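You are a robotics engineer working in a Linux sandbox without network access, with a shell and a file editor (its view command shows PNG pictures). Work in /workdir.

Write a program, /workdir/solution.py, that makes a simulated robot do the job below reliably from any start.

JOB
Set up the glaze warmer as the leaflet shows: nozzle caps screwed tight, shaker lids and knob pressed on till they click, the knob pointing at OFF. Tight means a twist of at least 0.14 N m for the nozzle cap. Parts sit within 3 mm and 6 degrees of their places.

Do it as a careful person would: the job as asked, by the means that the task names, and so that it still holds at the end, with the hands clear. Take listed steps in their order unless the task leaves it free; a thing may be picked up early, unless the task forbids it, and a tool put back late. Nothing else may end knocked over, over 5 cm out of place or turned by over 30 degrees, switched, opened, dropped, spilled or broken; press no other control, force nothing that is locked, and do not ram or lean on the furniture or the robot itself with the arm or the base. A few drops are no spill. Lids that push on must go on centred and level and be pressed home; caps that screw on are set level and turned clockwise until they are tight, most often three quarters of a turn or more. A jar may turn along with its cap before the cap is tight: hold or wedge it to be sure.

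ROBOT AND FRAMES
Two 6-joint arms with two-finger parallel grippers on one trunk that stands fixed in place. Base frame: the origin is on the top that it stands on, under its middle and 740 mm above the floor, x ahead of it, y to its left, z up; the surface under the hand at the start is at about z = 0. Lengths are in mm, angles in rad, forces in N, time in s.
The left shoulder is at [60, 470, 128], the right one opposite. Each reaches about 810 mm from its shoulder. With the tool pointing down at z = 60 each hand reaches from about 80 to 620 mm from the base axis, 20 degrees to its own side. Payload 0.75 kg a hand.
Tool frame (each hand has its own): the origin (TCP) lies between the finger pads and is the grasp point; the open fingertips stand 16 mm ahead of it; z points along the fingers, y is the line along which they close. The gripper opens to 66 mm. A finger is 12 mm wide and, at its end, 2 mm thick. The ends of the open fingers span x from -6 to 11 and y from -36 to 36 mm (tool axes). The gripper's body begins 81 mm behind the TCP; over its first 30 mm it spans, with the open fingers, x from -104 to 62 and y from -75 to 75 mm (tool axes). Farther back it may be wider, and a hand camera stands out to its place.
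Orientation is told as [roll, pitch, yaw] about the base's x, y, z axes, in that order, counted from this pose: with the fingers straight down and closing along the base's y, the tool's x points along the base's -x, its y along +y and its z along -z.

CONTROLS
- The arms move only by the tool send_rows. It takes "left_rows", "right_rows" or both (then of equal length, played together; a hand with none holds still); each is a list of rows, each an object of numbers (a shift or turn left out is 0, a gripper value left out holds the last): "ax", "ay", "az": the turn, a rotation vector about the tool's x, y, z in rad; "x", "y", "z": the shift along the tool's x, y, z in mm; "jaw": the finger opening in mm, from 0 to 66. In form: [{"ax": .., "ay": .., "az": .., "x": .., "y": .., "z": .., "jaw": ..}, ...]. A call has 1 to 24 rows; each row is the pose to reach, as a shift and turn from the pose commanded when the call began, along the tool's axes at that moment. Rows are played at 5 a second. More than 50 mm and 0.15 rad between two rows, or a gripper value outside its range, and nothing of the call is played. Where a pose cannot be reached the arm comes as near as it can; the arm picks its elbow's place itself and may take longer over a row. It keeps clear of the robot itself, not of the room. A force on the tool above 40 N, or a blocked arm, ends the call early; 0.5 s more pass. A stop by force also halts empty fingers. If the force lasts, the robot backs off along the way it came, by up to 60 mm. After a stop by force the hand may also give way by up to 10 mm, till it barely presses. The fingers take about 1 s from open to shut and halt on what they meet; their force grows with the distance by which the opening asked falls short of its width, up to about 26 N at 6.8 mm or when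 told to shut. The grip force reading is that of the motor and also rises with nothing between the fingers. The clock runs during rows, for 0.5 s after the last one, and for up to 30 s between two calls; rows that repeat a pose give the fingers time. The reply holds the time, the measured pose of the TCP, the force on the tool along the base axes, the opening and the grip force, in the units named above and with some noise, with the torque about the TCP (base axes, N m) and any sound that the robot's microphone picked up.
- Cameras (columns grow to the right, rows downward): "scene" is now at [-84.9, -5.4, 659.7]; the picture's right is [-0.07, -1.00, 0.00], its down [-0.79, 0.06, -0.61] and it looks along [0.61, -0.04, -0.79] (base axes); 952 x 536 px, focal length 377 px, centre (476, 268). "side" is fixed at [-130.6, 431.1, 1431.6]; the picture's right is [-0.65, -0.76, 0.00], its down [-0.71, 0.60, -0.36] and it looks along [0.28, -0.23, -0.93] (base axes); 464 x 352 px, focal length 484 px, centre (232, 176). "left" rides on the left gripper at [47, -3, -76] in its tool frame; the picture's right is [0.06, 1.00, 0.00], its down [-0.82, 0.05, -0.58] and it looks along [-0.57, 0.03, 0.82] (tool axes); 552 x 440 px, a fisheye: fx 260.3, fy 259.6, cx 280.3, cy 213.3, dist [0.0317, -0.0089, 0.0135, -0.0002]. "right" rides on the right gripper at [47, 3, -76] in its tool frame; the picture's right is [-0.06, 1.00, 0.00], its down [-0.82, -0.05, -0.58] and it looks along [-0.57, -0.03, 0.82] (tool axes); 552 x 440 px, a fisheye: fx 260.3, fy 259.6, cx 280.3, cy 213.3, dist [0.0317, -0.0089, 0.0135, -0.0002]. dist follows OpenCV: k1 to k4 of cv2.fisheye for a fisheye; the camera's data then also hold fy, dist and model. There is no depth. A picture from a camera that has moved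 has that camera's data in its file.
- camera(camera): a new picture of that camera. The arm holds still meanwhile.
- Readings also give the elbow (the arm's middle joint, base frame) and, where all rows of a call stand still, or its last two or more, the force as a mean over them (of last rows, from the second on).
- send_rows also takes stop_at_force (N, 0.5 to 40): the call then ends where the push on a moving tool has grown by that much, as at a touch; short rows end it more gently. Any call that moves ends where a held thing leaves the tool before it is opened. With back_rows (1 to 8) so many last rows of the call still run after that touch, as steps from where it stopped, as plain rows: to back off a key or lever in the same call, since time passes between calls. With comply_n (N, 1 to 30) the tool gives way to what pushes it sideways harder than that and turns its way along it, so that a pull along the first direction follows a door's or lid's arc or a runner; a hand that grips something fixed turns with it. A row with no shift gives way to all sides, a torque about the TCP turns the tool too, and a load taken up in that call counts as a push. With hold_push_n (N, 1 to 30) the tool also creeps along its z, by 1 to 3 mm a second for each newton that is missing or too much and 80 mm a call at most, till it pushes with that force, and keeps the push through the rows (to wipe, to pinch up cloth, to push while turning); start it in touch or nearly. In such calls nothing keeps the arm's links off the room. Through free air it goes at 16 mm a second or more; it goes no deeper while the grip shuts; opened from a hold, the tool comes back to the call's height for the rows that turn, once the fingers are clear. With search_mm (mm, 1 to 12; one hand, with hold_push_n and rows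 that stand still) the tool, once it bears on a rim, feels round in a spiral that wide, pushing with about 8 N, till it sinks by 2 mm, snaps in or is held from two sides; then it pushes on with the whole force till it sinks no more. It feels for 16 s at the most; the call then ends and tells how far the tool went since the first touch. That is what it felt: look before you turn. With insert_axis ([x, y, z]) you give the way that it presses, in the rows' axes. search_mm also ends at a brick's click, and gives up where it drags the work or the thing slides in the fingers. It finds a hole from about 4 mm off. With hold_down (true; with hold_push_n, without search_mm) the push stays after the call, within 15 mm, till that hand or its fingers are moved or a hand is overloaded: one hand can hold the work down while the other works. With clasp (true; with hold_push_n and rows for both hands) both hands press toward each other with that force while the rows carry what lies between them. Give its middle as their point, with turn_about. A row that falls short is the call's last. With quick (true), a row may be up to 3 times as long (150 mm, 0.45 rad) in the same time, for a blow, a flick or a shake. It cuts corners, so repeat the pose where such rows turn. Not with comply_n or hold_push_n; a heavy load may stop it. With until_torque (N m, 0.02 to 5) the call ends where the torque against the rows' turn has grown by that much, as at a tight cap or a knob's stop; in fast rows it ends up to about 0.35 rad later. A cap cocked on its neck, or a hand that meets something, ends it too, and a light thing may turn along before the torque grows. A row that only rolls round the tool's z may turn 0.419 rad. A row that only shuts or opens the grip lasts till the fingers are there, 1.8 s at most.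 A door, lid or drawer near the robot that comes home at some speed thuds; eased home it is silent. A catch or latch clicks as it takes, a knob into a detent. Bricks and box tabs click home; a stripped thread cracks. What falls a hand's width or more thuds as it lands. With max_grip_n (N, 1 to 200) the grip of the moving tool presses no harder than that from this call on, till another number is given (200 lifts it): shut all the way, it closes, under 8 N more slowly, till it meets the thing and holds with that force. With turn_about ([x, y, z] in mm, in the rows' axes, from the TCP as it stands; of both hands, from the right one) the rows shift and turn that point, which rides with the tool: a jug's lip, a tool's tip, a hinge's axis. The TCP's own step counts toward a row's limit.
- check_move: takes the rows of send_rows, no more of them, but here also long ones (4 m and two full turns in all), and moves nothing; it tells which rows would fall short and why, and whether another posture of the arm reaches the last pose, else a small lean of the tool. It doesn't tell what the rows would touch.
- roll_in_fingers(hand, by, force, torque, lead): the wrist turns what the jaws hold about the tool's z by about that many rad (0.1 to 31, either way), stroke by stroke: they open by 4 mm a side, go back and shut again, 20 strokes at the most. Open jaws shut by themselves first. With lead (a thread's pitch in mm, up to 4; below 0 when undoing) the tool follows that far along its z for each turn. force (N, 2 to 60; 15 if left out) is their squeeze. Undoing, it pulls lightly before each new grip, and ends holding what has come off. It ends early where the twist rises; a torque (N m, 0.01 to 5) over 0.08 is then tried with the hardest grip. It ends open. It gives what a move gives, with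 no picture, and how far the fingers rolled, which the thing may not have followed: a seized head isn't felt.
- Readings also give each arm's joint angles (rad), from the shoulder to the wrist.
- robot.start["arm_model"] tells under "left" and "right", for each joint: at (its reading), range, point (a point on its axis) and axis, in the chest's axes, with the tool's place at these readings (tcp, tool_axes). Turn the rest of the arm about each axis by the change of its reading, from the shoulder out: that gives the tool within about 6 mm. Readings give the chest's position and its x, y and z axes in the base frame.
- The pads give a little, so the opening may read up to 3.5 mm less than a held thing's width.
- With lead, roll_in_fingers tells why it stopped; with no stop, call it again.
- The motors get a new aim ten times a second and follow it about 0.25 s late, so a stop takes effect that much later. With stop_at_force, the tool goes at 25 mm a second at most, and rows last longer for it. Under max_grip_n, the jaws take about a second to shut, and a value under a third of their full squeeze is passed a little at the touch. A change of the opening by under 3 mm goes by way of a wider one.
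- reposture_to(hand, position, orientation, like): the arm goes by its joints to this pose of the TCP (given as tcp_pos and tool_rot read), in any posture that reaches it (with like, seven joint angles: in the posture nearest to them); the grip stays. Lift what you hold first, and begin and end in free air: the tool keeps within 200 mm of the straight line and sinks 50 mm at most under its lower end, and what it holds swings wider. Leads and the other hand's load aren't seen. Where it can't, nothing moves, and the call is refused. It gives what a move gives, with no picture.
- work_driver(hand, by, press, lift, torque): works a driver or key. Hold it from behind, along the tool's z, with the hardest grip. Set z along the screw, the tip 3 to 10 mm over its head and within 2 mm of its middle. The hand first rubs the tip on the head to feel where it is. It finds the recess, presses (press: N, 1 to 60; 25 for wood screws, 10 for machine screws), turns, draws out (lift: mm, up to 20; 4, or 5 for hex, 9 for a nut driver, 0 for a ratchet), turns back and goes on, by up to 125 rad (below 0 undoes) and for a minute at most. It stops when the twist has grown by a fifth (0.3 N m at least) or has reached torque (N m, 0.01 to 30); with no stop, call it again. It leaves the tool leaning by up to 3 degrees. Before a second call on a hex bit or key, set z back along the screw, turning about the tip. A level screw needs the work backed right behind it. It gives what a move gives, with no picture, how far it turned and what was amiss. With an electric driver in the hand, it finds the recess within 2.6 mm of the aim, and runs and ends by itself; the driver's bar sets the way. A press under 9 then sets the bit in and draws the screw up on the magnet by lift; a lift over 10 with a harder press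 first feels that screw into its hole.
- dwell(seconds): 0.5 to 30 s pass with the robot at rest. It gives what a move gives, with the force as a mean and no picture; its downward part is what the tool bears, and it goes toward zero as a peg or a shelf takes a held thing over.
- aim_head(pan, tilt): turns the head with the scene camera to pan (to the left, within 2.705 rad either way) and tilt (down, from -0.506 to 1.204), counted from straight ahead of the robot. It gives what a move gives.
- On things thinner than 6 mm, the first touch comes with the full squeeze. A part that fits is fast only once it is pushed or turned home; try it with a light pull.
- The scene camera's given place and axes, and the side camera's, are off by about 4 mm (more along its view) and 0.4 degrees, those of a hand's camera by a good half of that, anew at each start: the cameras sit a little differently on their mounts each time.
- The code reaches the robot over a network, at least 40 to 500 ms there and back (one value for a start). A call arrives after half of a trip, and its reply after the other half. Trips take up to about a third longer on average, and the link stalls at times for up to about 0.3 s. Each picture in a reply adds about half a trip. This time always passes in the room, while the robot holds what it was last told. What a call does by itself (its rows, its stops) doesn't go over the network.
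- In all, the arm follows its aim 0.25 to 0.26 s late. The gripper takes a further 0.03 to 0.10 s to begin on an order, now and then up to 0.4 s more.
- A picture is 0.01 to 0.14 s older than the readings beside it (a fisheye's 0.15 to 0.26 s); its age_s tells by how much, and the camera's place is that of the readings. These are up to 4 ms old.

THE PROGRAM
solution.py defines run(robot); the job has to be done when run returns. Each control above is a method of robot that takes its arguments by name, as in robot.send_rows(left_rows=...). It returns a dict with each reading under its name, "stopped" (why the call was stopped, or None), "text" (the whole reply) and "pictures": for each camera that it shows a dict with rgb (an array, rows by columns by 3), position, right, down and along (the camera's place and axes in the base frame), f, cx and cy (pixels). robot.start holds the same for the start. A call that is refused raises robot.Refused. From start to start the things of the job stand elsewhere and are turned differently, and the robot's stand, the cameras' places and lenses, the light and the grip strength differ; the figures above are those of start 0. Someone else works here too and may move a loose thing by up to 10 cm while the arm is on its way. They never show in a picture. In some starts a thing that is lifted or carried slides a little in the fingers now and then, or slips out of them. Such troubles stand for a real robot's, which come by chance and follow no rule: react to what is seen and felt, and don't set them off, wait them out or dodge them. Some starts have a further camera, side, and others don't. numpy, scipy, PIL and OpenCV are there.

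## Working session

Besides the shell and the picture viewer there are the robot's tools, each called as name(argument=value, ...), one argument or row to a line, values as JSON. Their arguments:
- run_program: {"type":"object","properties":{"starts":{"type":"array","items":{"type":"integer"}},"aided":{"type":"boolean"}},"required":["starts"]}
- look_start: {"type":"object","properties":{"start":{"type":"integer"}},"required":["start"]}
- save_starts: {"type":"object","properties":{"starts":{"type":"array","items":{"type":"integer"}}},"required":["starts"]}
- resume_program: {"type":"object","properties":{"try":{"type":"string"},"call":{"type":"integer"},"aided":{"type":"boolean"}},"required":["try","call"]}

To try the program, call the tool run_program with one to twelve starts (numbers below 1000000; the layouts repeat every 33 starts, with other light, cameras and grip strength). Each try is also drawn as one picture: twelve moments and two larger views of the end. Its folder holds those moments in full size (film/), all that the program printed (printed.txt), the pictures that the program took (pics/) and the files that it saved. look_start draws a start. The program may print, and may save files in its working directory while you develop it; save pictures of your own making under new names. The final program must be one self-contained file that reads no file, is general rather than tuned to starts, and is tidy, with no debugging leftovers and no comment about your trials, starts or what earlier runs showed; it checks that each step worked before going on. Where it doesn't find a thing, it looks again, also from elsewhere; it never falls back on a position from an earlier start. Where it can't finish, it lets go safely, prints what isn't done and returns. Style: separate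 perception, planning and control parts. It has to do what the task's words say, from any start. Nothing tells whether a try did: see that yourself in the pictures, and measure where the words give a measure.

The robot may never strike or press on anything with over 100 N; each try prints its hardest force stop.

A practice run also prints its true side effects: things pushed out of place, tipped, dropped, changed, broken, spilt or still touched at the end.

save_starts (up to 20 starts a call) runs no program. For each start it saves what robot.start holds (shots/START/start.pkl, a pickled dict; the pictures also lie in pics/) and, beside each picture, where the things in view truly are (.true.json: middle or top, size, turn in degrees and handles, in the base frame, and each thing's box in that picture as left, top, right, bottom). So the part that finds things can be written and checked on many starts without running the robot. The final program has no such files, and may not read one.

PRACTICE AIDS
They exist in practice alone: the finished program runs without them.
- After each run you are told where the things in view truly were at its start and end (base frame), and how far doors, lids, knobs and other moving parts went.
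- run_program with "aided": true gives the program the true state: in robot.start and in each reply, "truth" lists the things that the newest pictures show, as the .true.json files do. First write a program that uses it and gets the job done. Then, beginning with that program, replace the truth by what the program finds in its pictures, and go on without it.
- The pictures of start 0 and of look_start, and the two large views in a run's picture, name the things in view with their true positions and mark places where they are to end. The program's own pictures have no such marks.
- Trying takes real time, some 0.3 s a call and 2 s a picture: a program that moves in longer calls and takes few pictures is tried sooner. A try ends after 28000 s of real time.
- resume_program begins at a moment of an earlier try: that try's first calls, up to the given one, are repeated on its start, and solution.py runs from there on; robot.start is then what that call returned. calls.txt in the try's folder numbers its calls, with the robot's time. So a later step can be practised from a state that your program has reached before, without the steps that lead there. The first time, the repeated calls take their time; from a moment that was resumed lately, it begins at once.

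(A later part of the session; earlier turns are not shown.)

```bash
cd /workdir && wc -l src/*.py solution.py && cat src/g_plan.py
```

```text
   297 src/a_geometry.py
    54 src/b_colours.py
   250 src/b_models.py
   279 src/c_picture.py
   207 src/d_world.py
   348 src/e_search.py
   256 src/f_eyes.py
   501 src/g_plan.py
   154 src/h_control.py
   484 src/i_job.py
  2889 solution.py
  5719 total


# ======================================================================================
# Planning: clearance, grips, stop-overs and routes
# ======================================================================================

class Cloud:
    """Points on a moving shape, in clusters so that far ones can be skipped."""

    def __init__(self, points, count):
        seeds = farthest_apart(points, count)
        groups = [points[cdist(points, seeds).argmin(1) == k] for k in range(len(seeds))]
        self.points = np.array([np.resize(group, (max(map(len, groups)), 3)) for group in groups], np.float32)
        self.middles = (self.points.min(1) + self.points.max(1)) / 2
        self.radii = length(self.points - self.middles[:, None]).max(1)


@functools.cache
def finger_cloud(gap):
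    tip, root = FINGER_SOLIDS
    points = np.r_[tip.corners, tip.points[tip.points[:, 2] > -36], farthest_apart(root.points, 30)] + Y * gap / 2
    return Cloud(np.r_[points, points * [1, -1, 1]], 12)


@functools.cache
def load_cloud(kind):
    return Cloud(kind.outside, 6)


GRIPPER_CLOUD = Cloud(np.vstack([box_points(box, 17) for box in GRIPPER_BOXES]), 24)
FAR = 25.0


class Room:
    """Tells how far one arm and its load keep from everything else, up to FAR.  With `alone`, the other
    arm is taken to be parked."""

    def __init__(self, world, hand, without=(), alone=False):
        self.hand, other = hand, world.other(hand)
        posture = PARKED if alone else other.joints
        self.obstacles = [(world.warmer.pose, box) for box in ROOM_BOUNDS]
        self.obstacles += [(thing.pose, box) for thing in (world.warmer, world.leaflet, *world.standing())
                           if thing not in without for box in thing.kind.bounds]
        self.obstacles += [(other.tool_at(posture), (*box, 0)) for box in (*GRIPPER_BOXES, (-28, 28, -58, 58, -82, 16))]
        self.obstacles += [(pose(position=middle), (-radius, radius) * 3 + (radius,))
                           for middle, radius in zip(other.link_balls(posture)[8:], other.LINK_RADII[8:])]
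        posts = sorted([*ROBOT_POSTS, MAST], key=lambda post: post[1] * hand.chain.shoulder[1])
        self.obstacles += [(np.eye(4), (x - r, x + r, y - r, y + r, 0, top, r)) for x, y, r, top in posts]
        self.own_foot = sum(post[1] * hand.chain.shoulder[1] > 0 for post in posts)

    def gaps(self, cloud, poses):
        """The distance of a cloud from each obstacle (columns) for each pose (rows)."""
        result = np.full((len(poses), len(self.obstacles)), FAR)
        middles = carry(poses, cloud.middles)
        for column, (frame, box) in enumerate(self.obstacles):
            back = inverse(frame)
            rows, groups = np.nonzero(box_distance(carry(back, middles), box) < cloud.radii + FAR)
            if len(rows):
                points = carry((back @ poses[rows]).astype(np.float32), cloud.points[groups])
                np.minimum.at(result[:, column], rows, box_distance(points, np.float32(box)).min(1))
        return result

    def link_gaps(self, joints):
        """The distance of the arm from each obstacle but its own foot, for each posture."""
        balls = self.hand.link_balls(joints)
        return np.transpose([(box_distance(carry(inverse(frame), balls), box) - self.hand.LINK_RADII).min(1)
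                             for frame, box in self.obstacles[:-self.own_foot]])

    def body_gap(self, tools, joints):
        """The least distance of the gripper's body and of the arm, for each pose."""
        return np.c_[self.link_gaps(joints), self.gaps(GRIPPER_CLOUD, tools)].min(1)

    def foot_gap(self, joints, opening):
        """How far the gripper is from being kept off the arm's own foot, in each posture and on its way up."""
        chain = self.hand.chain
        balls, foot = (np.r_[half, half * [1, -1, 1, 1]]
                       for half in (np.r_[FINGER_BALLS + [0, opening / 2, 0, 0], BODY_BALLS], FOOT_BALLS))
        apart = (carry(chain.forward(joints), balls[:, :3]) - chain.shoulder * [1, 1, 0])[..., None, :] - foot[:, :3]
        return (length(np.maximum(apart, [-np.inf, -np.inf, 0])) - balls[:, 3:] - foot[:, 3]).min((-1, -2))

    def all_gaps(self, joints, opening):
        """The distances of all pieces of the arm and of its load from each obstacle, for each posture."""
        hand, tools = self.hand, self.hand.tool_at(joints)
        gaps = np.c_[self.link_gaps(joints), self.gaps(GRIPPER_CLOUD, tools), self.foot_gap(joints, opening),
                     self.gaps(finger_cloud(round(opening)), tools)]
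        return np.c_[gaps, self.gaps(load_cloud(hand.load.kind), tools @ hand.hold)] if hand.load else gaps


def within_reach(hand, tool, pivot=PINCH):
    """Joint angles for a tool pose; where it is out of reach, the tool leans outward about `pivot`."""
    point = carry(tool, pivot)
    sideways = unit(cross(point - hand.chain.shoulder, Z))
    leans = turn(np.outer(np.linspace(0, 1, 40) ** 1.6 * 1.2, sideways))
    joints = hand.joints_for(pose(leans, point - leans @ point) @ tool)
    if abs(joints[0, 5]) > 2.5:
        joints[:, 5] = joints[0, 5] + wrapped(joints[:, 5] - joints[0, 5])
    slack = hand.chain.slack(joints * [1, 1, 1, 1, 1, 0])
    return np.clip(joints[np.minimum(slack, 0).argmax()], hand.chain.LOW, hand.chain.HIGH)


def straight(hand, start, end, step=12):
    """Postures that take the tool from one pose to another, with the fingertips on a straight line."""
    start, end = (tool @ pose(position=PINCH) for tool in (start, end))
    twist = twist_between(start, end)
    count = int(max(length(twist[3:]) / step, length(twist[:3]) / 0.15)) + 1
    path = np.array([within_reach(hand, twisted(start, twist * k / count) @ pose(position=-PINCH)) for k in range(count + 1)])
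    path[:, 5] = np.clip(np.unwrap(path[:, 5]), hand.chain.LOW[5], hand.chain.HIGH[5])
    return path


def finely(path, step=0.04):
    return np.vstack([path[:1]] + [np.linspace(a, b, int(abs((b - a) * [1, 1, 1, 0.6, 0.6, 0.3]).max() / step) + 2)[1:]
                                   for a, b in zip(path, path[1:])])


PARKED = np.array([0.0, -0.45, 1.55, 0.0, 1.75, 0.0])
# Shoulder, elbow, forearm roll and wrist pitch for swinging the arm round: held high, and drawn in.
RAISED, TUCKED = [-0.1, 1.2, 0, 1.85], [-0.75, 1.9, 0, 1.75]


def swung(shape, start, end):
    """Postures between two others in which the arm swings round in this shape."""
    return [np.r_[joints[0], shape, (start[5] + end[5]) / 2] for joints in (start, end)]


def aside(waist, start, end):
    """Postures between two others that swing the arm aside and turn the wrist there."""
    return [np.r_[waist, joints[1:]] for joints in (start, end)]


DETOURS = [lambda start, end: [], *(functools.partial(swung, shape) for shape in (RAISED, TUCKED)),
           *(functools.partial(aside, waist) for waist in (0.2, 0.6))]


def rising(hand, joints, slant, plumb):
    """Postures that lift the tool from this one in steps of 12 mm: straight up by `plumb`, and then, if the
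    arm is folded, at a slant away from its shoulder."""
    tool = hand.tool_at(joints)
    outward = slant * (joints[2] > 1.8) * unit((tool[:3, 3] - hand.chain.shoulder) * [1, 1, 0])
    path = np.array([within_reach(hand, shifted(tool, height * Z + max(height - plumb, 0) * outward))
                     for height in np.arange(0, max(350 - tool[2, 3], 1), 12)])
    path[:, 5] = np.clip(np.unwrap(path[:, 5]) - path[0, 5] + joints[5], hand.chain.LOW[5], hand.chain.HIGH[5])
    return np.r_[[joints], path[1:]]


def ways_up(room, joints):
    """Three ways of lifting the tool; those that keep the elbow off the walls come first."""
    ways = [rising(room.hand, joints, *shape) for shape in ((0, 0), (0.4, 24), (0.9, 24), (1.1, 0))]
    return sorted(ways, key=lambda way: -min(room.link_gaps(way).min(), 10))[:3]


def route(world, hand, goal, opening):
    """A path of postures to the goal that keeps as low as is safe, or None if all would hit something."""
    room, ends = Room(world, hand), np.array([hand.joints, goal])
    levels, best, least_lack = hand.tool_at(ends)[:, 2, 3], None, np.inf
    at_ends = np.maximum(room.all_gaps(ends, opening), [[-np.inf], [0]])
    lifts = zip(*(ways_up(room, end) for end in ends))
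    for detour, rises, height in itertools.product(DETOURS, lifts, range(min(int(levels.min()), 340), 370, 30)):
        up, down = (rise[:1 + max(int((height - level) / 12), 0)] for rise, level in zip(rises, levels))
        path = finely(np.array([*up, *detour(up[-1], down[-1]), *down[::-1]]))
        places, gaps = hand.chain.forward(path)[:, :3, 3], room.all_gaps(path, opening)
        wanted = np.min([gap - 3 + 0.3 * np.maximum(length(places - place) - 10, 0)[:, None]
                         for gap, place in zip(at_ends, places[[0, -1]])], axis=0)
        brush = max((np.minimum(wanted - 5, 2) - gaps).max(), 0)
        lack = (np.minimum(wanted, 20) - gaps).max() + 20 * brush
        if lack < least_lack - 1 and brush < 5:
            best, least_lack = path, lack
        if least_lack <= 0:
            break
    return best


def viewpoint(world, hand, target, distance):
    """A free posture in which a hand's camera has the target well above the fingertips, or None."""
    room, offset = Room(world, hand), (target - hand.chain.shoulder) * [1, 1, 0]
    sight = hand.mount[:3, 3] + distance * unit([-0.2, 0, 1])
    for lean in np.clip((length(offset) - 200) / 448, -0.3, 0.3) + np.array([0, -0.2, 0.2, -0.4, -0.6]):
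        rotation = about(2, heading(offset)) @ about(1, -lean) @ DOWN
        joints = within_reach(hand, pose(rotation, target - rotation @ sight), sight)
        wrist = hand.chain.links(joints)[2][-1]
        if (wrist - hand.chain.shoulder) @ unit(offset) > 70 and room.all_gaps(joints[None], FULL_GAP).min() > 20:
< truncated lines 222-264 >
...ee = (hand.chain.slack(joints) > 0.12) & (room.all_gaps(joints, grip.width + 14).min(1) > 2)
            blocked = np.flatnonzero(np.r_[True, ~free, True])
            first, count = blocked[np.diff(blocked).argmax()], np.diff(blocked).max() - 1
            if count:
                merit = 0.1 * count + 2 * joints[first, 2] + 6 * tilt_of(grip.pose)
                options.append((merit, hand, Grip(inverse(cap.pose) @ tools[first], grip.width)))
    return max(options, key=lambda option: option[0], default=(0, None, None))[1:]


@dataclass(eq=False)
class Stop:
    """A pose at which a part is taken or left.  It is let go in the pose `arrival` if that differs,
    and comes straight down over the last `depth`.  Fingers that come at it with a `cant` tip it
    square to their pads as they shut."""
    pose: np.ndarray
    arrival: np.ndarray = None
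    depth: float = 6.0
    cost: float = 0.0
    strictness: float = 1.0
    cant: float = 0.0

    def tools(self, grip_poses, taking):
        canted = turned_about(np.eye(4), self.cant * X, PINCH)
        return (self.pose if taking or self.arrival is None else self.arrival) @ grip_poses @ canted


@dataclass(eq=False)
class Transfer:
    """One hand takes a part with a grip and leaves it at `stop`, with the tool at `release`."""
    hand: Hand
    grip: Grip
    stop: Stop
    release: np.ndarray
    cost: float


class Planner:
    """Finds the cheapest way of getting a part to its seat, if need be by setting it down on the way
    to stand it up or to pass it to the other hand."""
    STOP_COST = 5.0

    def __init__(self, world, part, whim=0.0):
        """With `whim`, the grips' costs are blurred by up to so much, so that another plan gets its turn."""
        self.world, self.part, self.kind = world, part, part.kind
        holders = [hand for hand in world.hands if hand.load is part]
        choices = [Grip(inverse(hand.hold), hand.gap + 1.5) for hand in holders] or self.kind.grips
        self.rooms = [Room(world, hand, without=[part], alone=True) for hand in holders or world.hands]
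        self.grips = self.kind.spins[:, None] @ np.array([grip.pose for grip in choices])
        self.widths, self.faces, costs = np.array([(grip.width, grip.face, grip.cost) for grip in choices]).T
        self.penalties = costs / 2 + whim * RANDOM.random(self.grips.shape[:2])

    def grip_costs(self, room, stops, taking):
        """The cost of each grip at each stop, indexed by stop, spin and grip."""
        hand = room.hand
        tools = np.array([stop.tools(self.grips, taking) for stop in stops])
        costs = np.full(tools.shape[:3], np.inf)
        index = np.array(np.nonzero((tools[..., 2, 2] < -0.45) & (abs(tools[..., 2, 1]) < 0.55)))
        index = index[:, hand.chain.slack(hand.chain.solve(tools[tuple(index)])) > -0.4]
        tools = tools[tuple(index)]
        if not len(tools):
            return costs
        depth = np.array([stop.depth for stop in stops])[index[0]]
        joints, above = hand.joints_for(tools, 1), hand.joints_for(shifted(tools, np.outer(depth + 4, Z)), 1)
        slack = np.minimum(hand.chain.slack(joints), hand.chain.slack(above))
        keep = (slack > 0.02) & (abs(joints[:, 5]) < 2.7)
        index, tools, joints, slack = index[:, keep], tools[keep], joints[keep], slack[keep]
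        strictness = np.array([stop.strictness for stop in stops])[index[0]]
        lean, stretch = np.arccos(-tools[:, 2, 2].clip(-1, 1)), np.maximum(1.1 - joints[:, 2], 0)
        total = strictness * ((lean / 0.6) ** 2 + 3 * stretch ** 2) + (tools[:, 2, 1] / 0.25) ** 2 \
            + 4 * np.maximum(1 - slack / 0.35, 0) ** 2 + 0.05 * joints[:, 5] ** 2 + 0.3 * joints[:, 3] ** 2
        drawn_back = room.link_gaps(hand.chain.solve(tools @ pose(position=-30 * Z))).min(1)
        total += crowding(np.minimum(room.body_gap(tools, joints) - 2, drawn_back + 8), 14)
        spans = self.widths[index[2]] + self.faces[index[2]] * np.abs([stop.cant for stop in stops])[index[0]]
        total[spans > FULL_GAP] = np.inf
        for span in np.unique(spans):
            same, opening = np.flatnonzero((spans == span) & np.isfinite(total)), round(min(span + 9, FULL_GAP))
            total[same] += crowding(room.gaps(finger_cloud(opening), tools[same]), 8, 5).sum(1) \
                + 3 * crowding(room.foot_gap(joints[same], opening), 16, 3)
        costs[tuple(index)] = total
        return costs + self.penalties

    def spots(self, count):
        """Level places with room all round, spread over the table, with a cost for each."""
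        places = lattice(np.arange(110, 520, 20), np.arange(-520, 521, 20), [0])
        rim = (self.kind.radius * 0.6 + 14) * about(2, np.arange(8) * np.pi / 4)[:, 0]
        ground = self.world.ground(places[:, None] + rim)
        places[:, 2] = ground[:, 0]
        places = places[(np.ptp(ground, axis=1) == 0) & (ground[:, 0] <= BOARD_TOP)]
        free = np.min([box_distance(carry(inverse(frame), places * [1, 1, 0] + 15 * Z), box)
                       for frame, box in self.rooms[0].obstacles if frame is not self.world.warmer.pose or box[5] > BOARD_TOP], axis=0)
        free -= self.kind.radius * 0.6
        spots = []
        while len(spots) < count and free.max() > 22:
            best = (np.minimum(free, 60) - 0.04 * abs(places[:, 1])).argmax()
            spots.append((places[best], 3 * max(1 - free[best] / 60, 0)))
            free[length(places - places[best]) < 75] = -1e3
        return spots

    def stopovers(self, thorough):
        """Poses in which the part can be set down on the way: upright, and if `thorough` also lying."""
        kind, stops = self.kind, []
        for place, cost in self.spots(14):
            for rest in kind.rests[:2 if thorough and not kind.squat else 1]:
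                turns = 8 if rest[2, 2] < 0.99 else max(12 // kind.folds, 1)
                for rotation in about(2, np.arange(turns) * np.pi / (4 if rest[2, 2] < 0.99 else 6)) @ rest:
                    stops.append(Stop(self.world.lowered(kind, pose(rotation, place - rotation @ kind.centre)), cost=cost))
            if thorough and kind.squat:
                for upright, axis in itertools.product(stops[-turns::2], about(2, np.arange(6) * np.pi / 3)[:, 0]):
                    arrival = self.world.lowered(kind, turned_about(upright.pose, axis * 35 * DEG, place))
                    stops.append(Stop(upright.pose, arrival, cost=cost + 2))
        return self._fitting(stops)

    def _fitting(self, stops):
        """Those stops at which the whole part is over level ground and clear of other things."""
        poses = np.reshape([stop.pose for stop in stops], (-1, 4, 4))
        outline = carry(poses, self.kind.centre + 1.1 * (self.kind.outside - self.kind.centre))
        clear = self.rooms[0].gaps(load_cloud(self.kind), shifted(poses, 12 * Z)).min(1) > 10
        return list(itertools.compress(stops, clear & (np.ptp(self.world.ground(outline), axis=1) == 0)))

    def transfer(self, goal):
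        """The first transfer of the best sequence, or None if there is none."""
        best, starts = None, [Stop(squared(self.part), cost=60 * cant ** 2, cant=cant) for cant in (0, 0.25, -0.25, 0.42, -0.42)]
        for depth in range(3):
            if best is None or best.cost > depth * self.STOP_COST + 3:
                stops = self.stopovers(thorough=depth > 1) if depth else []
                best = self._cheapest(starts, stops, goal) or best
        return best

    def onward(self, goal=None):
        """The transfer for a part that is already held: to the goal if that is easy, else to the table."""
        transfer = goal and self._easiest([goal])
        if transfer and transfer.cost < 3 * self.STOP_COST:
            return transfer
        hanging = about(2, np.arange(4) * np.pi / 2) @ DOWN @ self.rooms[0].hand.hold[:3, :3]
        stops = self.stopovers(thorough=True)
        stops += self._fitting([Stop(self.world.lowered(self.kind, pose(rotation, place - rotation @ self.kind.centre)), cost=cost + 20)
                                for place, cost in self.spots(14) for rotation in hanging])
        return self._easiest(stops) or transfer

    def _easiest(self, stops):
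        costs = self.grip_costs(self.rooms[0], stops, False)[..., 0] + [[stop.cost] for stop in stops]
        if not np.isfinite(costs.min()):
            return None
        target, spin = np.unravel_index(costs.argmin(), costs.shape)
        left = stops[target].tools(self.grips[spin, 0], False)
        return Transfer(self.rooms[0].hand, Grip(self.grips[0, 0], self.widths[0]), stops[target], left, costs.min())

    def _cheapest(self, starts, stopovers, goal):
        ends, count = [*stopovers, goal], len(starts)
        taking = np.array([self.grip_costs(room, starts + stopovers, True) for room in self.rooms])
        leaving = np.array([self.grip_costs(room, ends, False) for room in self.rooms])
        tolls = np.array([stop.cost + self.STOP_COST for stop in stopovers] + [0])
        onward = np.r_[np.full(len(stopovers), np.inf), 0]
        for _ in range(3):
            rest = leaving.min(2) + (tolls + onward)[:, None]
            totals = taking.min(2) + rest.min(1, keepdims=True)
            onward[:-1] = totals[:, count:].min((0, 2))
        totals = totals[:, :count] + [[start.cost] for start in starts]
        if not np.isfinite(totals.min()):
            return None
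        side, start, grip = np.unravel_index(totals.argmin(), totals.shape)
        end = rest[side, :, grip].argmin()
        taken = starts[start].tools(self.grips[taking[side, start, :, grip].argmin(), grip], True)
        left = ends[end].tools(self.grips[leaving[side, end, :, grip].argmin(), grip], False)
        #D if start: note(' cant', self.kind.name, starts[start].cant)
        chosen = Grip(inverse(self.part.pose) @ taken, self.widths[grip], spare=self.faces[grip] * abs(starts[start].cant))
        return Transfer(self.world.hands[side], chosen, ends[end], left, totals.min())


def crowding(gaps, comfortable, brush=0.0):
    """The cost of coming so close; an overlap by up to `brush` just nudges a thing aside."""
    return np.where(gaps > -brush, 4 * np.maximum(1 - gaps / comfortable, 0) ** 2 + 3 * np.maximum(-gaps, 0), np.inf)


def squared(part):
    """A part's pose; a round one is spun about its axis till its y axis is level."""
    return part.pose @ pose(about(2, heading(-part.pose[2]))) if part.kind.folds == ROUND else part.pose


# ======================================================================================
# Planning: the leaflet's steps
# ======================================================================================

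@dataclass(eq=False)
class Gate:
    """An opening that a part's foot meets `height` above its seat and is tried into by `stroke`.  A long
    part is slanted `along` and `across` itself so that one edge or corner goes in first; it is pushed
    against the walls and then levelled.  If its middle is `guided` already, it is turned instead of
    shifted across."""
    height: float
    stroke: float
    along: float = 0.0
    across: float = 0.0
    guided: bool = False

    def way_in(self, kind, seated, shoulder):
        """The part's poses from just above the opening into it."""
        slants, halves = np.array([self.along, self.across]), kind.bounds[0, [1, 3]]
        sides = np.sign(slants) * np.sign((shoulder - seated[:3, 3]) @ seated[:3, :2])

        def at(shares, up, outward):
            """The pose with these shares of the slants, and the lowest corner so far up and outward."""
            slopes, shift = slants * shares, sides * outward
            yaw = self.guided * sides[0] * shift[1] / halves[0]
            return seated @ pose(about(2, yaw) @ turn(cross(Z, np.r_[sides * slopes, 0])),
                                 (shift[0], 0 if self.guided else shift[1], self.height + slopes @ halves + up))

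        if not slants.any():
            return [at(0, 6, 0), at(0, -self.stroke, 0)]
        dip = -1.3 * (slants * halves)[slants > 0].min()
        way = [at(1, 6, -3), at(1, dip, -3), at(1, dip, 1.5)]
        if self.along:
            return way + [at((1, 0), dip, (2, 1)), at(0, -self.stroke, (1.5, 0))]
        return way + [at(0, -self.stroke, 0)]


@dataclass(eq=False)
class Seat:
    """Where a part belongs: at `offset` in its host's frame.  `part` is the one that has been seen to
    sit there; it is `fast` once it has clicked or is tight.  A cap has been `turned` and has `sunk` so far."""
    label: str
    kind: Kind
    host: Thing
    offset: np.ndarray
    gates: list
    part: Thing = None
    fast: bool = False
    turned: float = 0.0
    sunk: float = 0.0
    tries: int = 0

    @property
    def done(self):
        return self.part is not None and (self.fast or self.kind not in (CAP, *PRESSED))

    @property
    def depth(self):
        return self.gates[0].height

    @property
    def pose(self):
        entry = self.host.pose @ shifted(self.offset, self.depth * Z)
        return pose(about(2, heading(entry[:3, 0])), entry[:3, 3] - self.depth * Z)

    @property
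    def home(self):
        return shifted(self.pose, -self.sunk * Z)

    def stop(self):
        return Stop(self.pose, depth=self.depth, strictness=1 if self.kind is THERMOMETER else 4)

    def nearest(self, place):
        return nearest_spin(self.kind, self.pose, place)

    def foot_heights(self, place):
        """How far the points round the part's foot lie above their places."""
        return carry(place, self.kind.shell[self.kind.shell[:, 2] < 0.5])[:, 2] - self.pose[2, 3]

    def is_past(self, gate, place):
        """Whether the part's foot is well inside a gate."""
        miss = twist_between(self.nearest(place), place)
        return length(miss[:3]) < 25 * DEG and length(miss[3:5]) < 9 \
            and self.foot_heights(place).max() < gate.height - 0.4 * gate.stroke


def seats_of(world):
    """The seats in the leaflet's order."""
    part = {thing.kind: thing for thing in world.parts}
    warmer, plate = world.warmer, part[PLATE]
    return [
        Seat("water insert", INSERT, warmer, pose(about(2, -np.pi / 2), (42.1, 0, 34)), [Gate(58, 15, 0.06, 0.17)]),
        Seat("well plate", PLATE, part[INSERT], pose(position=52 * Z), [Gate(34, 12, 0, 0.22), Gate(8.6, 9, 0.055, 0.12, True)]),
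        Seat("thermometer", THERMOMETER, plate, pose(position=(88.7, 0, -38)), [Gate(42, 9)]),
        *[Seat(kind.name, kind, plate, pose(position=(x, 0, -48)), [Gate(52, 8)]) for kind, x in zip(BOTTLES, WELLS)],
        *[Seat(f"cap of the {kind.name}", CAP, part[kind], pose(position=111 * Z), [Gate(7, 7)]) for kind in BOTTLES],
        *[Seat(kind.name, kind, warmer, pose(position=ring), [Gate(11, 7)]) for kind, ring in zip(SHAKERS, RINGS)],
        *[Seat(f"lid of the {kind.name}", LID, part[kind], pose(position=52 * Z), [Gate(8, 7)]) for kind in SHAKERS],
        Seat("heat knob", KNOB, warmer, pose(about(2, np.pi), SHAFT + 2 * Z), [Gate(10, 7)])]
```

```bash
cd /workdir && cat src/h_control.py
```

```text
# ======================================================================================
# Control: moving an arm
# ======================================================================================

class Setback(Exception):
    """Something didn't go as planned; the step is taken up again from what can be seen."""


class Friction:
    """How far each joint's command has to lead for the joint to move: a sag under the arm's weight,
    plus or minus a dead zone.  A Kalman filter per joint follows how both differ from the usual."""
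    WIDTHS = np.array([3, 17, 7, 5.5, 5, 5.5]) * 1e-3

    def __init__(self):
        self.state = np.zeros((6, 2))
        self.covariance = np.tile(np.diag([0.3, 0.2]) ** 2, (6, 1, 1))

    def lead(self, joints, directions):
        outward = np.sin(joints[1] + Chain.CRANK)
        sag = np.array([0, -13 - 19 * outward, -5, 0, -1, 0]) * 1e-3 + self.WIDTHS * self.state[:, 0]
        return sag + directions * self.WIDTHS * ([1, 0.76 + 0.41 * outward, 1, 1, 1, 1] + self.state[:, 1])

    def forget(self, share):
        self.covariance += share * np.diag([0.25, 0.08]) ** 2

    def observe(self, joints, directions, command):
        """Learns from where the joints came to rest; a direction of 0 stands for one that is unknown."""
        surplus = command - joints - self.lead(joints, directions)
        # A nearly straight arm may bend its elbow otherwise than asked, with the tool just where it should be.
        surplus -= surplus[2] / (1 + (joints[2] / 1.15) ** 6) * np.array([0, -0.5, 1, 0, -0.5, 0])
        surplus = np.clip(surplus / self.WIDTHS, -0.7, 0.7)
        for joint in np.flatnonzero(directions):
            row = np.array([1, directions[joint]])
            gain = self.covariance[joint] @ row / (row @ self.covariance[joint] @ row + 0.13 ** 2)
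            self.state[joint] = np.clip(self.state[joint] + gain * surplus[joint], [-3, -0.6], [3, 0.8])
            self.covariance[joint] -= np.outer(gain, row @ self.covariance[joint])


class Arm:
    """Drives one hand along paths of joint angles, making up for the friction of its joints."""
    STIFFNESS = np.array([43, 250, 240, 10.4, 37, 10.4])     # N m per rad
    ROW_FIELDS = ("x", "y", "z", "ax", "ay", "az", "jaw")

    def __init__(self, drives, hand):
        self.drives, self.hand, self.chain = drives, hand, hand.chain
        self.friction = Friction()
        self.command, self.anchored = hand.joints.copy(), False

    def anchor(self):
        """Rows count from the pose last commanded; this makes that pose known again without moving the arm."""
        command = self.hand.joints + self.friction.lead(self.hand.joints, 0)
        tool = self.chain.forward(command)
        with contextlib.suppress(Setback):
            self.drives.call("reposture_to", hand=self.hand.name, position=tool[:3, 3].tolist(),
                             orientation=Rotation.from_matrix(tool[:3, :3] @ DOWN).as_euler("xyz").tolist(),
                             like=np.insert(command, 2, 0).tolist())
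            self.command, self.anchored = command, True

    def send(self, commands, jaw=None, **options):
        """Plays joint commands as rows, with further rows between those that lie too far apart."""
        rows = [self.command]
        for command in np.clip(commands, self.chain.LOW - 0.03, self.chain.HIGH + 0.02):
            step = twist_between(self.chain.forward(rows[-1]), self.chain.forward(command))
            count = int(max(length(step[3:]) / 48.5, length(step[:3]) / 0.146)) + 1
            rows += list(np.linspace(rows[-1], command, count + 1)[1:])
        for batch in np.array_split(np.array(rows[1:]), (len(rows) + 22) // 24):
            moves = inverse(self.chain.forward(self.command)) @ self.chain.forward(batch)
            values = [np.r_[move[:3, 3], turn_vector(move[:3, :3]), [] if jaw is None else [jaw]] for move in moves]
            named = [dict(zip(self.ROW_FIELDS, row.tolist())) for row in values]
            self.drives.call("send_rows", **{f"{self.hand.name}_rows": named}, **options)
            self.command = batch[-1]

    def _paced(self, path, speed):
        """Postures along a path, one for each row: gently away, at `speed` mm a row, and gently in."""
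        path = finely(np.vstack(path), 0.01)
        tools = self.chain.forward(path)
        twists = np.array([twist_between(a, b) for a, b in zip(tools, tools[1:])])
        steps = np.maximum(length(twists[:, 3:]), 310 * length(twists[:, :3])) + 1e-6
        covered = np.cumsum(steps) - steps / 2
        times = np.r_[0, np.cumsum(steps / np.minimum(speed, 6 + 0.8 * np.minimum(covered, steps.sum() - covered)))]
        rows = np.linspace(0, times[-1], int(np.ceil(times[-1])) + 1)
        return np.array([np.interp(rows, times, angles) for angles in path.T]).T

    def _leading(self, postures):
        """The commands under which the joints pass through these postures, and the way that each joint
        last turns (0 where it turns too little to tell)."""
        commands, last, run = [self.command], postures[0], np.zeros(6)
        for posture in postures[1:]:
            step = np.where(abs(posture - last) > 0.0005, posture - last, 0)
            commands.append(np.where(step, posture + self.friction.lead(posture, np.sign(step)), commands[-1]))
            last, run = last + step, np.where(step * run < 0, step, run + step)
        return commands[1:], np.sign(run) * (abs(run) > 0.004)

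    def _follow(self, postures, free, **options):
        commands, directions = self._leading(postures)
        self.send(commands + commands[-1:], **options)
        self.friction.forget(0.05 + min(2 * length((postures[-1] - postures[0])[1:5]), 1))
        #D note('  mv', self.hand.name[0], len(postures), 'dq', (postures[-1]-postures[0])*1e3, 'miss', (self.hand.joints-postures[-1])*1e3, 'lead', (self.command-self.hand.joints)*1e3, ''.join('-0+'[int(d)+1] for d in directions), 'free' if free else 'touch', 'F%.0f' % length(np.array(DEV.last[self.hand.name+'_force'])))
        if free:
            self.friction.observe(self.hand.joints, directions, self.command)
            self.anchored &= abs(self.hand.joints - postures[-1]).max() < 0.04

    def move(self, *legs, speed=44, free=True, **options):
        """Follows paths of postures, with a halt after each.  In `free` air the friction is learnt from
        how the joints end."""
        if not self.anchored:
            self.anchor()
        starts = [self.hand.joints] + [leg[-1] for leg in legs]
        self._follow(np.vstack([self._paced(path, speed) for path in zip(starts, legs)]), free, **options)

    def run_up(self, start, goal):
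        """Comes to a posture with every joint in motion, which ends more exactly than a small step would."""
        if not self.anchored:
            self.anchor()
        start = goal - np.where(goal < start, -1, 1) * np.maximum(abs(goal - start), 0.005)
        self._follow([*self._paced([self.hand.joints, start], 14), start, goal], free=True)

    def press(self, joints, force):
        """Bears down in this posture on what the tool touches, with this force in N."""
        rates = self.chain.jacobian(joints, carry(self.chain.forward(joints), PINCH))[5] / 1000
        leads = -force * rates / self.STIFFNESS
        self.send([joints + leads + self.friction.lead(joints, np.clip(leads / 0.003, -1, 1))] * 2)

    def grip(self, gap, force=200):
        self.send([self.command] * 2, gap, max_grip_n=force)
        self.friction.forget(1)


class Drives:
    """Passes calls on to the robot and keeps the hands' readings up to date.  `clicked` tells that a part
    was heard to snap on, and not to pop off again since."""

    def __init__(self, robot, world):
        self.robot, self.clicked = robot, False
        self.arms = {hand: Arm(self, hand) for hand in world.hands}

    def call(self, name, **arguments):
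        try:
            reply = getattr(self.robot, name)(**arguments)
        except self.robot.Refused as refusal:
            reply = {"stopped": f"refused: {refusal}"}
        for sound in re.findall("snap|click|pop", str(reply.get("heard"))):
            self.clicked = sound != "pop"
        trouble = reply["stopped"] or "out of reach" in reply["text"] and "a pose was out of reach"
        for hand, arm in self.arms.items():
            if f"{hand.name}_tcp_pos" in reply:
                hand.read(reply)
            if trouble:
                arm.command, arm.anchored = hand.joints.copy(), False
        if trouble:
            raise Setback(trouble)
        return reply
```

```bash
cd /workdir && sed -n 178,228p src/g_plan.py
```

```text
        rotation = about(2, heading(offset)) @ about(1, -lean) @ DOWN
        joints = within_reach(hand, pose(rotation, target - rotation @ sight), sight)
        wrist = hand.chain.links(joints)[2][-1]
        if (wrist - hand.chain.shoulder) @ unit(offset) > 70 and room.all_gaps(joints[None], FULL_GAP).min() > 20:
            return joints
    return None


def stand_off(room, tool, distance):
    """The tool's pose drawn back along its fingers, by `distance` or as far as there is room."""
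    poses = tool @ pose(position=np.outer([1, 0.75, 0.5], -distance * Z))
    joints = np.array([within_reach(room.hand, drawn) for drawn in poses])
    return poses[np.minimum(room.body_gap(room.hand.tool_at(joints), joints), 10).argmax()]


def best_opening(room, tool, width):
    """How wide the fingers had best open round a part, between its neighbours."""
    joints = within_reach(room.hand, tool)

    def cost(gap):
        return crowding(room.gaps(finger_cloud(round(gap)), tool[None]), 8, np.inf).sum() \
            + 3 * crowding(room.foot_gap(joints, gap), 16, np.inf) - 0.1 * gap

    return min((min(width + extra, FULL_GAP) for extra in (22, 16, 12, 9)), key=cost)


def turning(hand, tool, centre, angle, sink=0.0):
    """Postures that turn the tool clockwise about the upright through `centre`, by `angle` or as far as
    the joints go, and the angle that they cover."""
    shares = np.linspace(0, 1, int(abs(angle) / 0.08) + 2)
    path = hand.joints_for(np.array([shifted(turned_about(tool, -angle * share * Z, centre), -sink * share * Z)
                                     for share in shares]))
    path[:, 5] = np.unwrap(np.r_[hand.joints[5], path[:, 5]])[1:]
    slack = hand.chain.slack(path)
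    count = np.argmax(np.r_[slack < min(slack[0], 0.03) - 0.01, True])
    return np.clip(path[:count], hand.chain.LOW, hand.chain.HIGH), angle * shares[count - 1]


def screwing_grip(world, cap):
    """The hand, and its grip on a seated cap, that turn the cap farthest in one stroke."""
    options = []
    for hand in world.hands:
        room = Room(world, hand, without=[cap], alone=True)
        for grip in grips(*CAP_GRIP, (0,), (0, 4, 8, 12, 18)):
            tools = pose(about(2, -0.1 * np.arange(126)), cap.pose[:3, 3]) @ grip.pose
            joints = hand.joints_for(tools, 1)
            free = (hand.chain.slack(joints) > 0.12) & (room.all_gaps(joints, grip.width + 14).min(1) > 2)
            blocked = np.flatnonzero(np.r_[True, ~free, True])
            first, count = blocked[np.diff(blocked).argmax()], np.diff(blocked).max() - 1
            if count:
                merit = 0.1 * count + 2 * joints[first, 2] + 6 * tilt_of(grip.pose)
```

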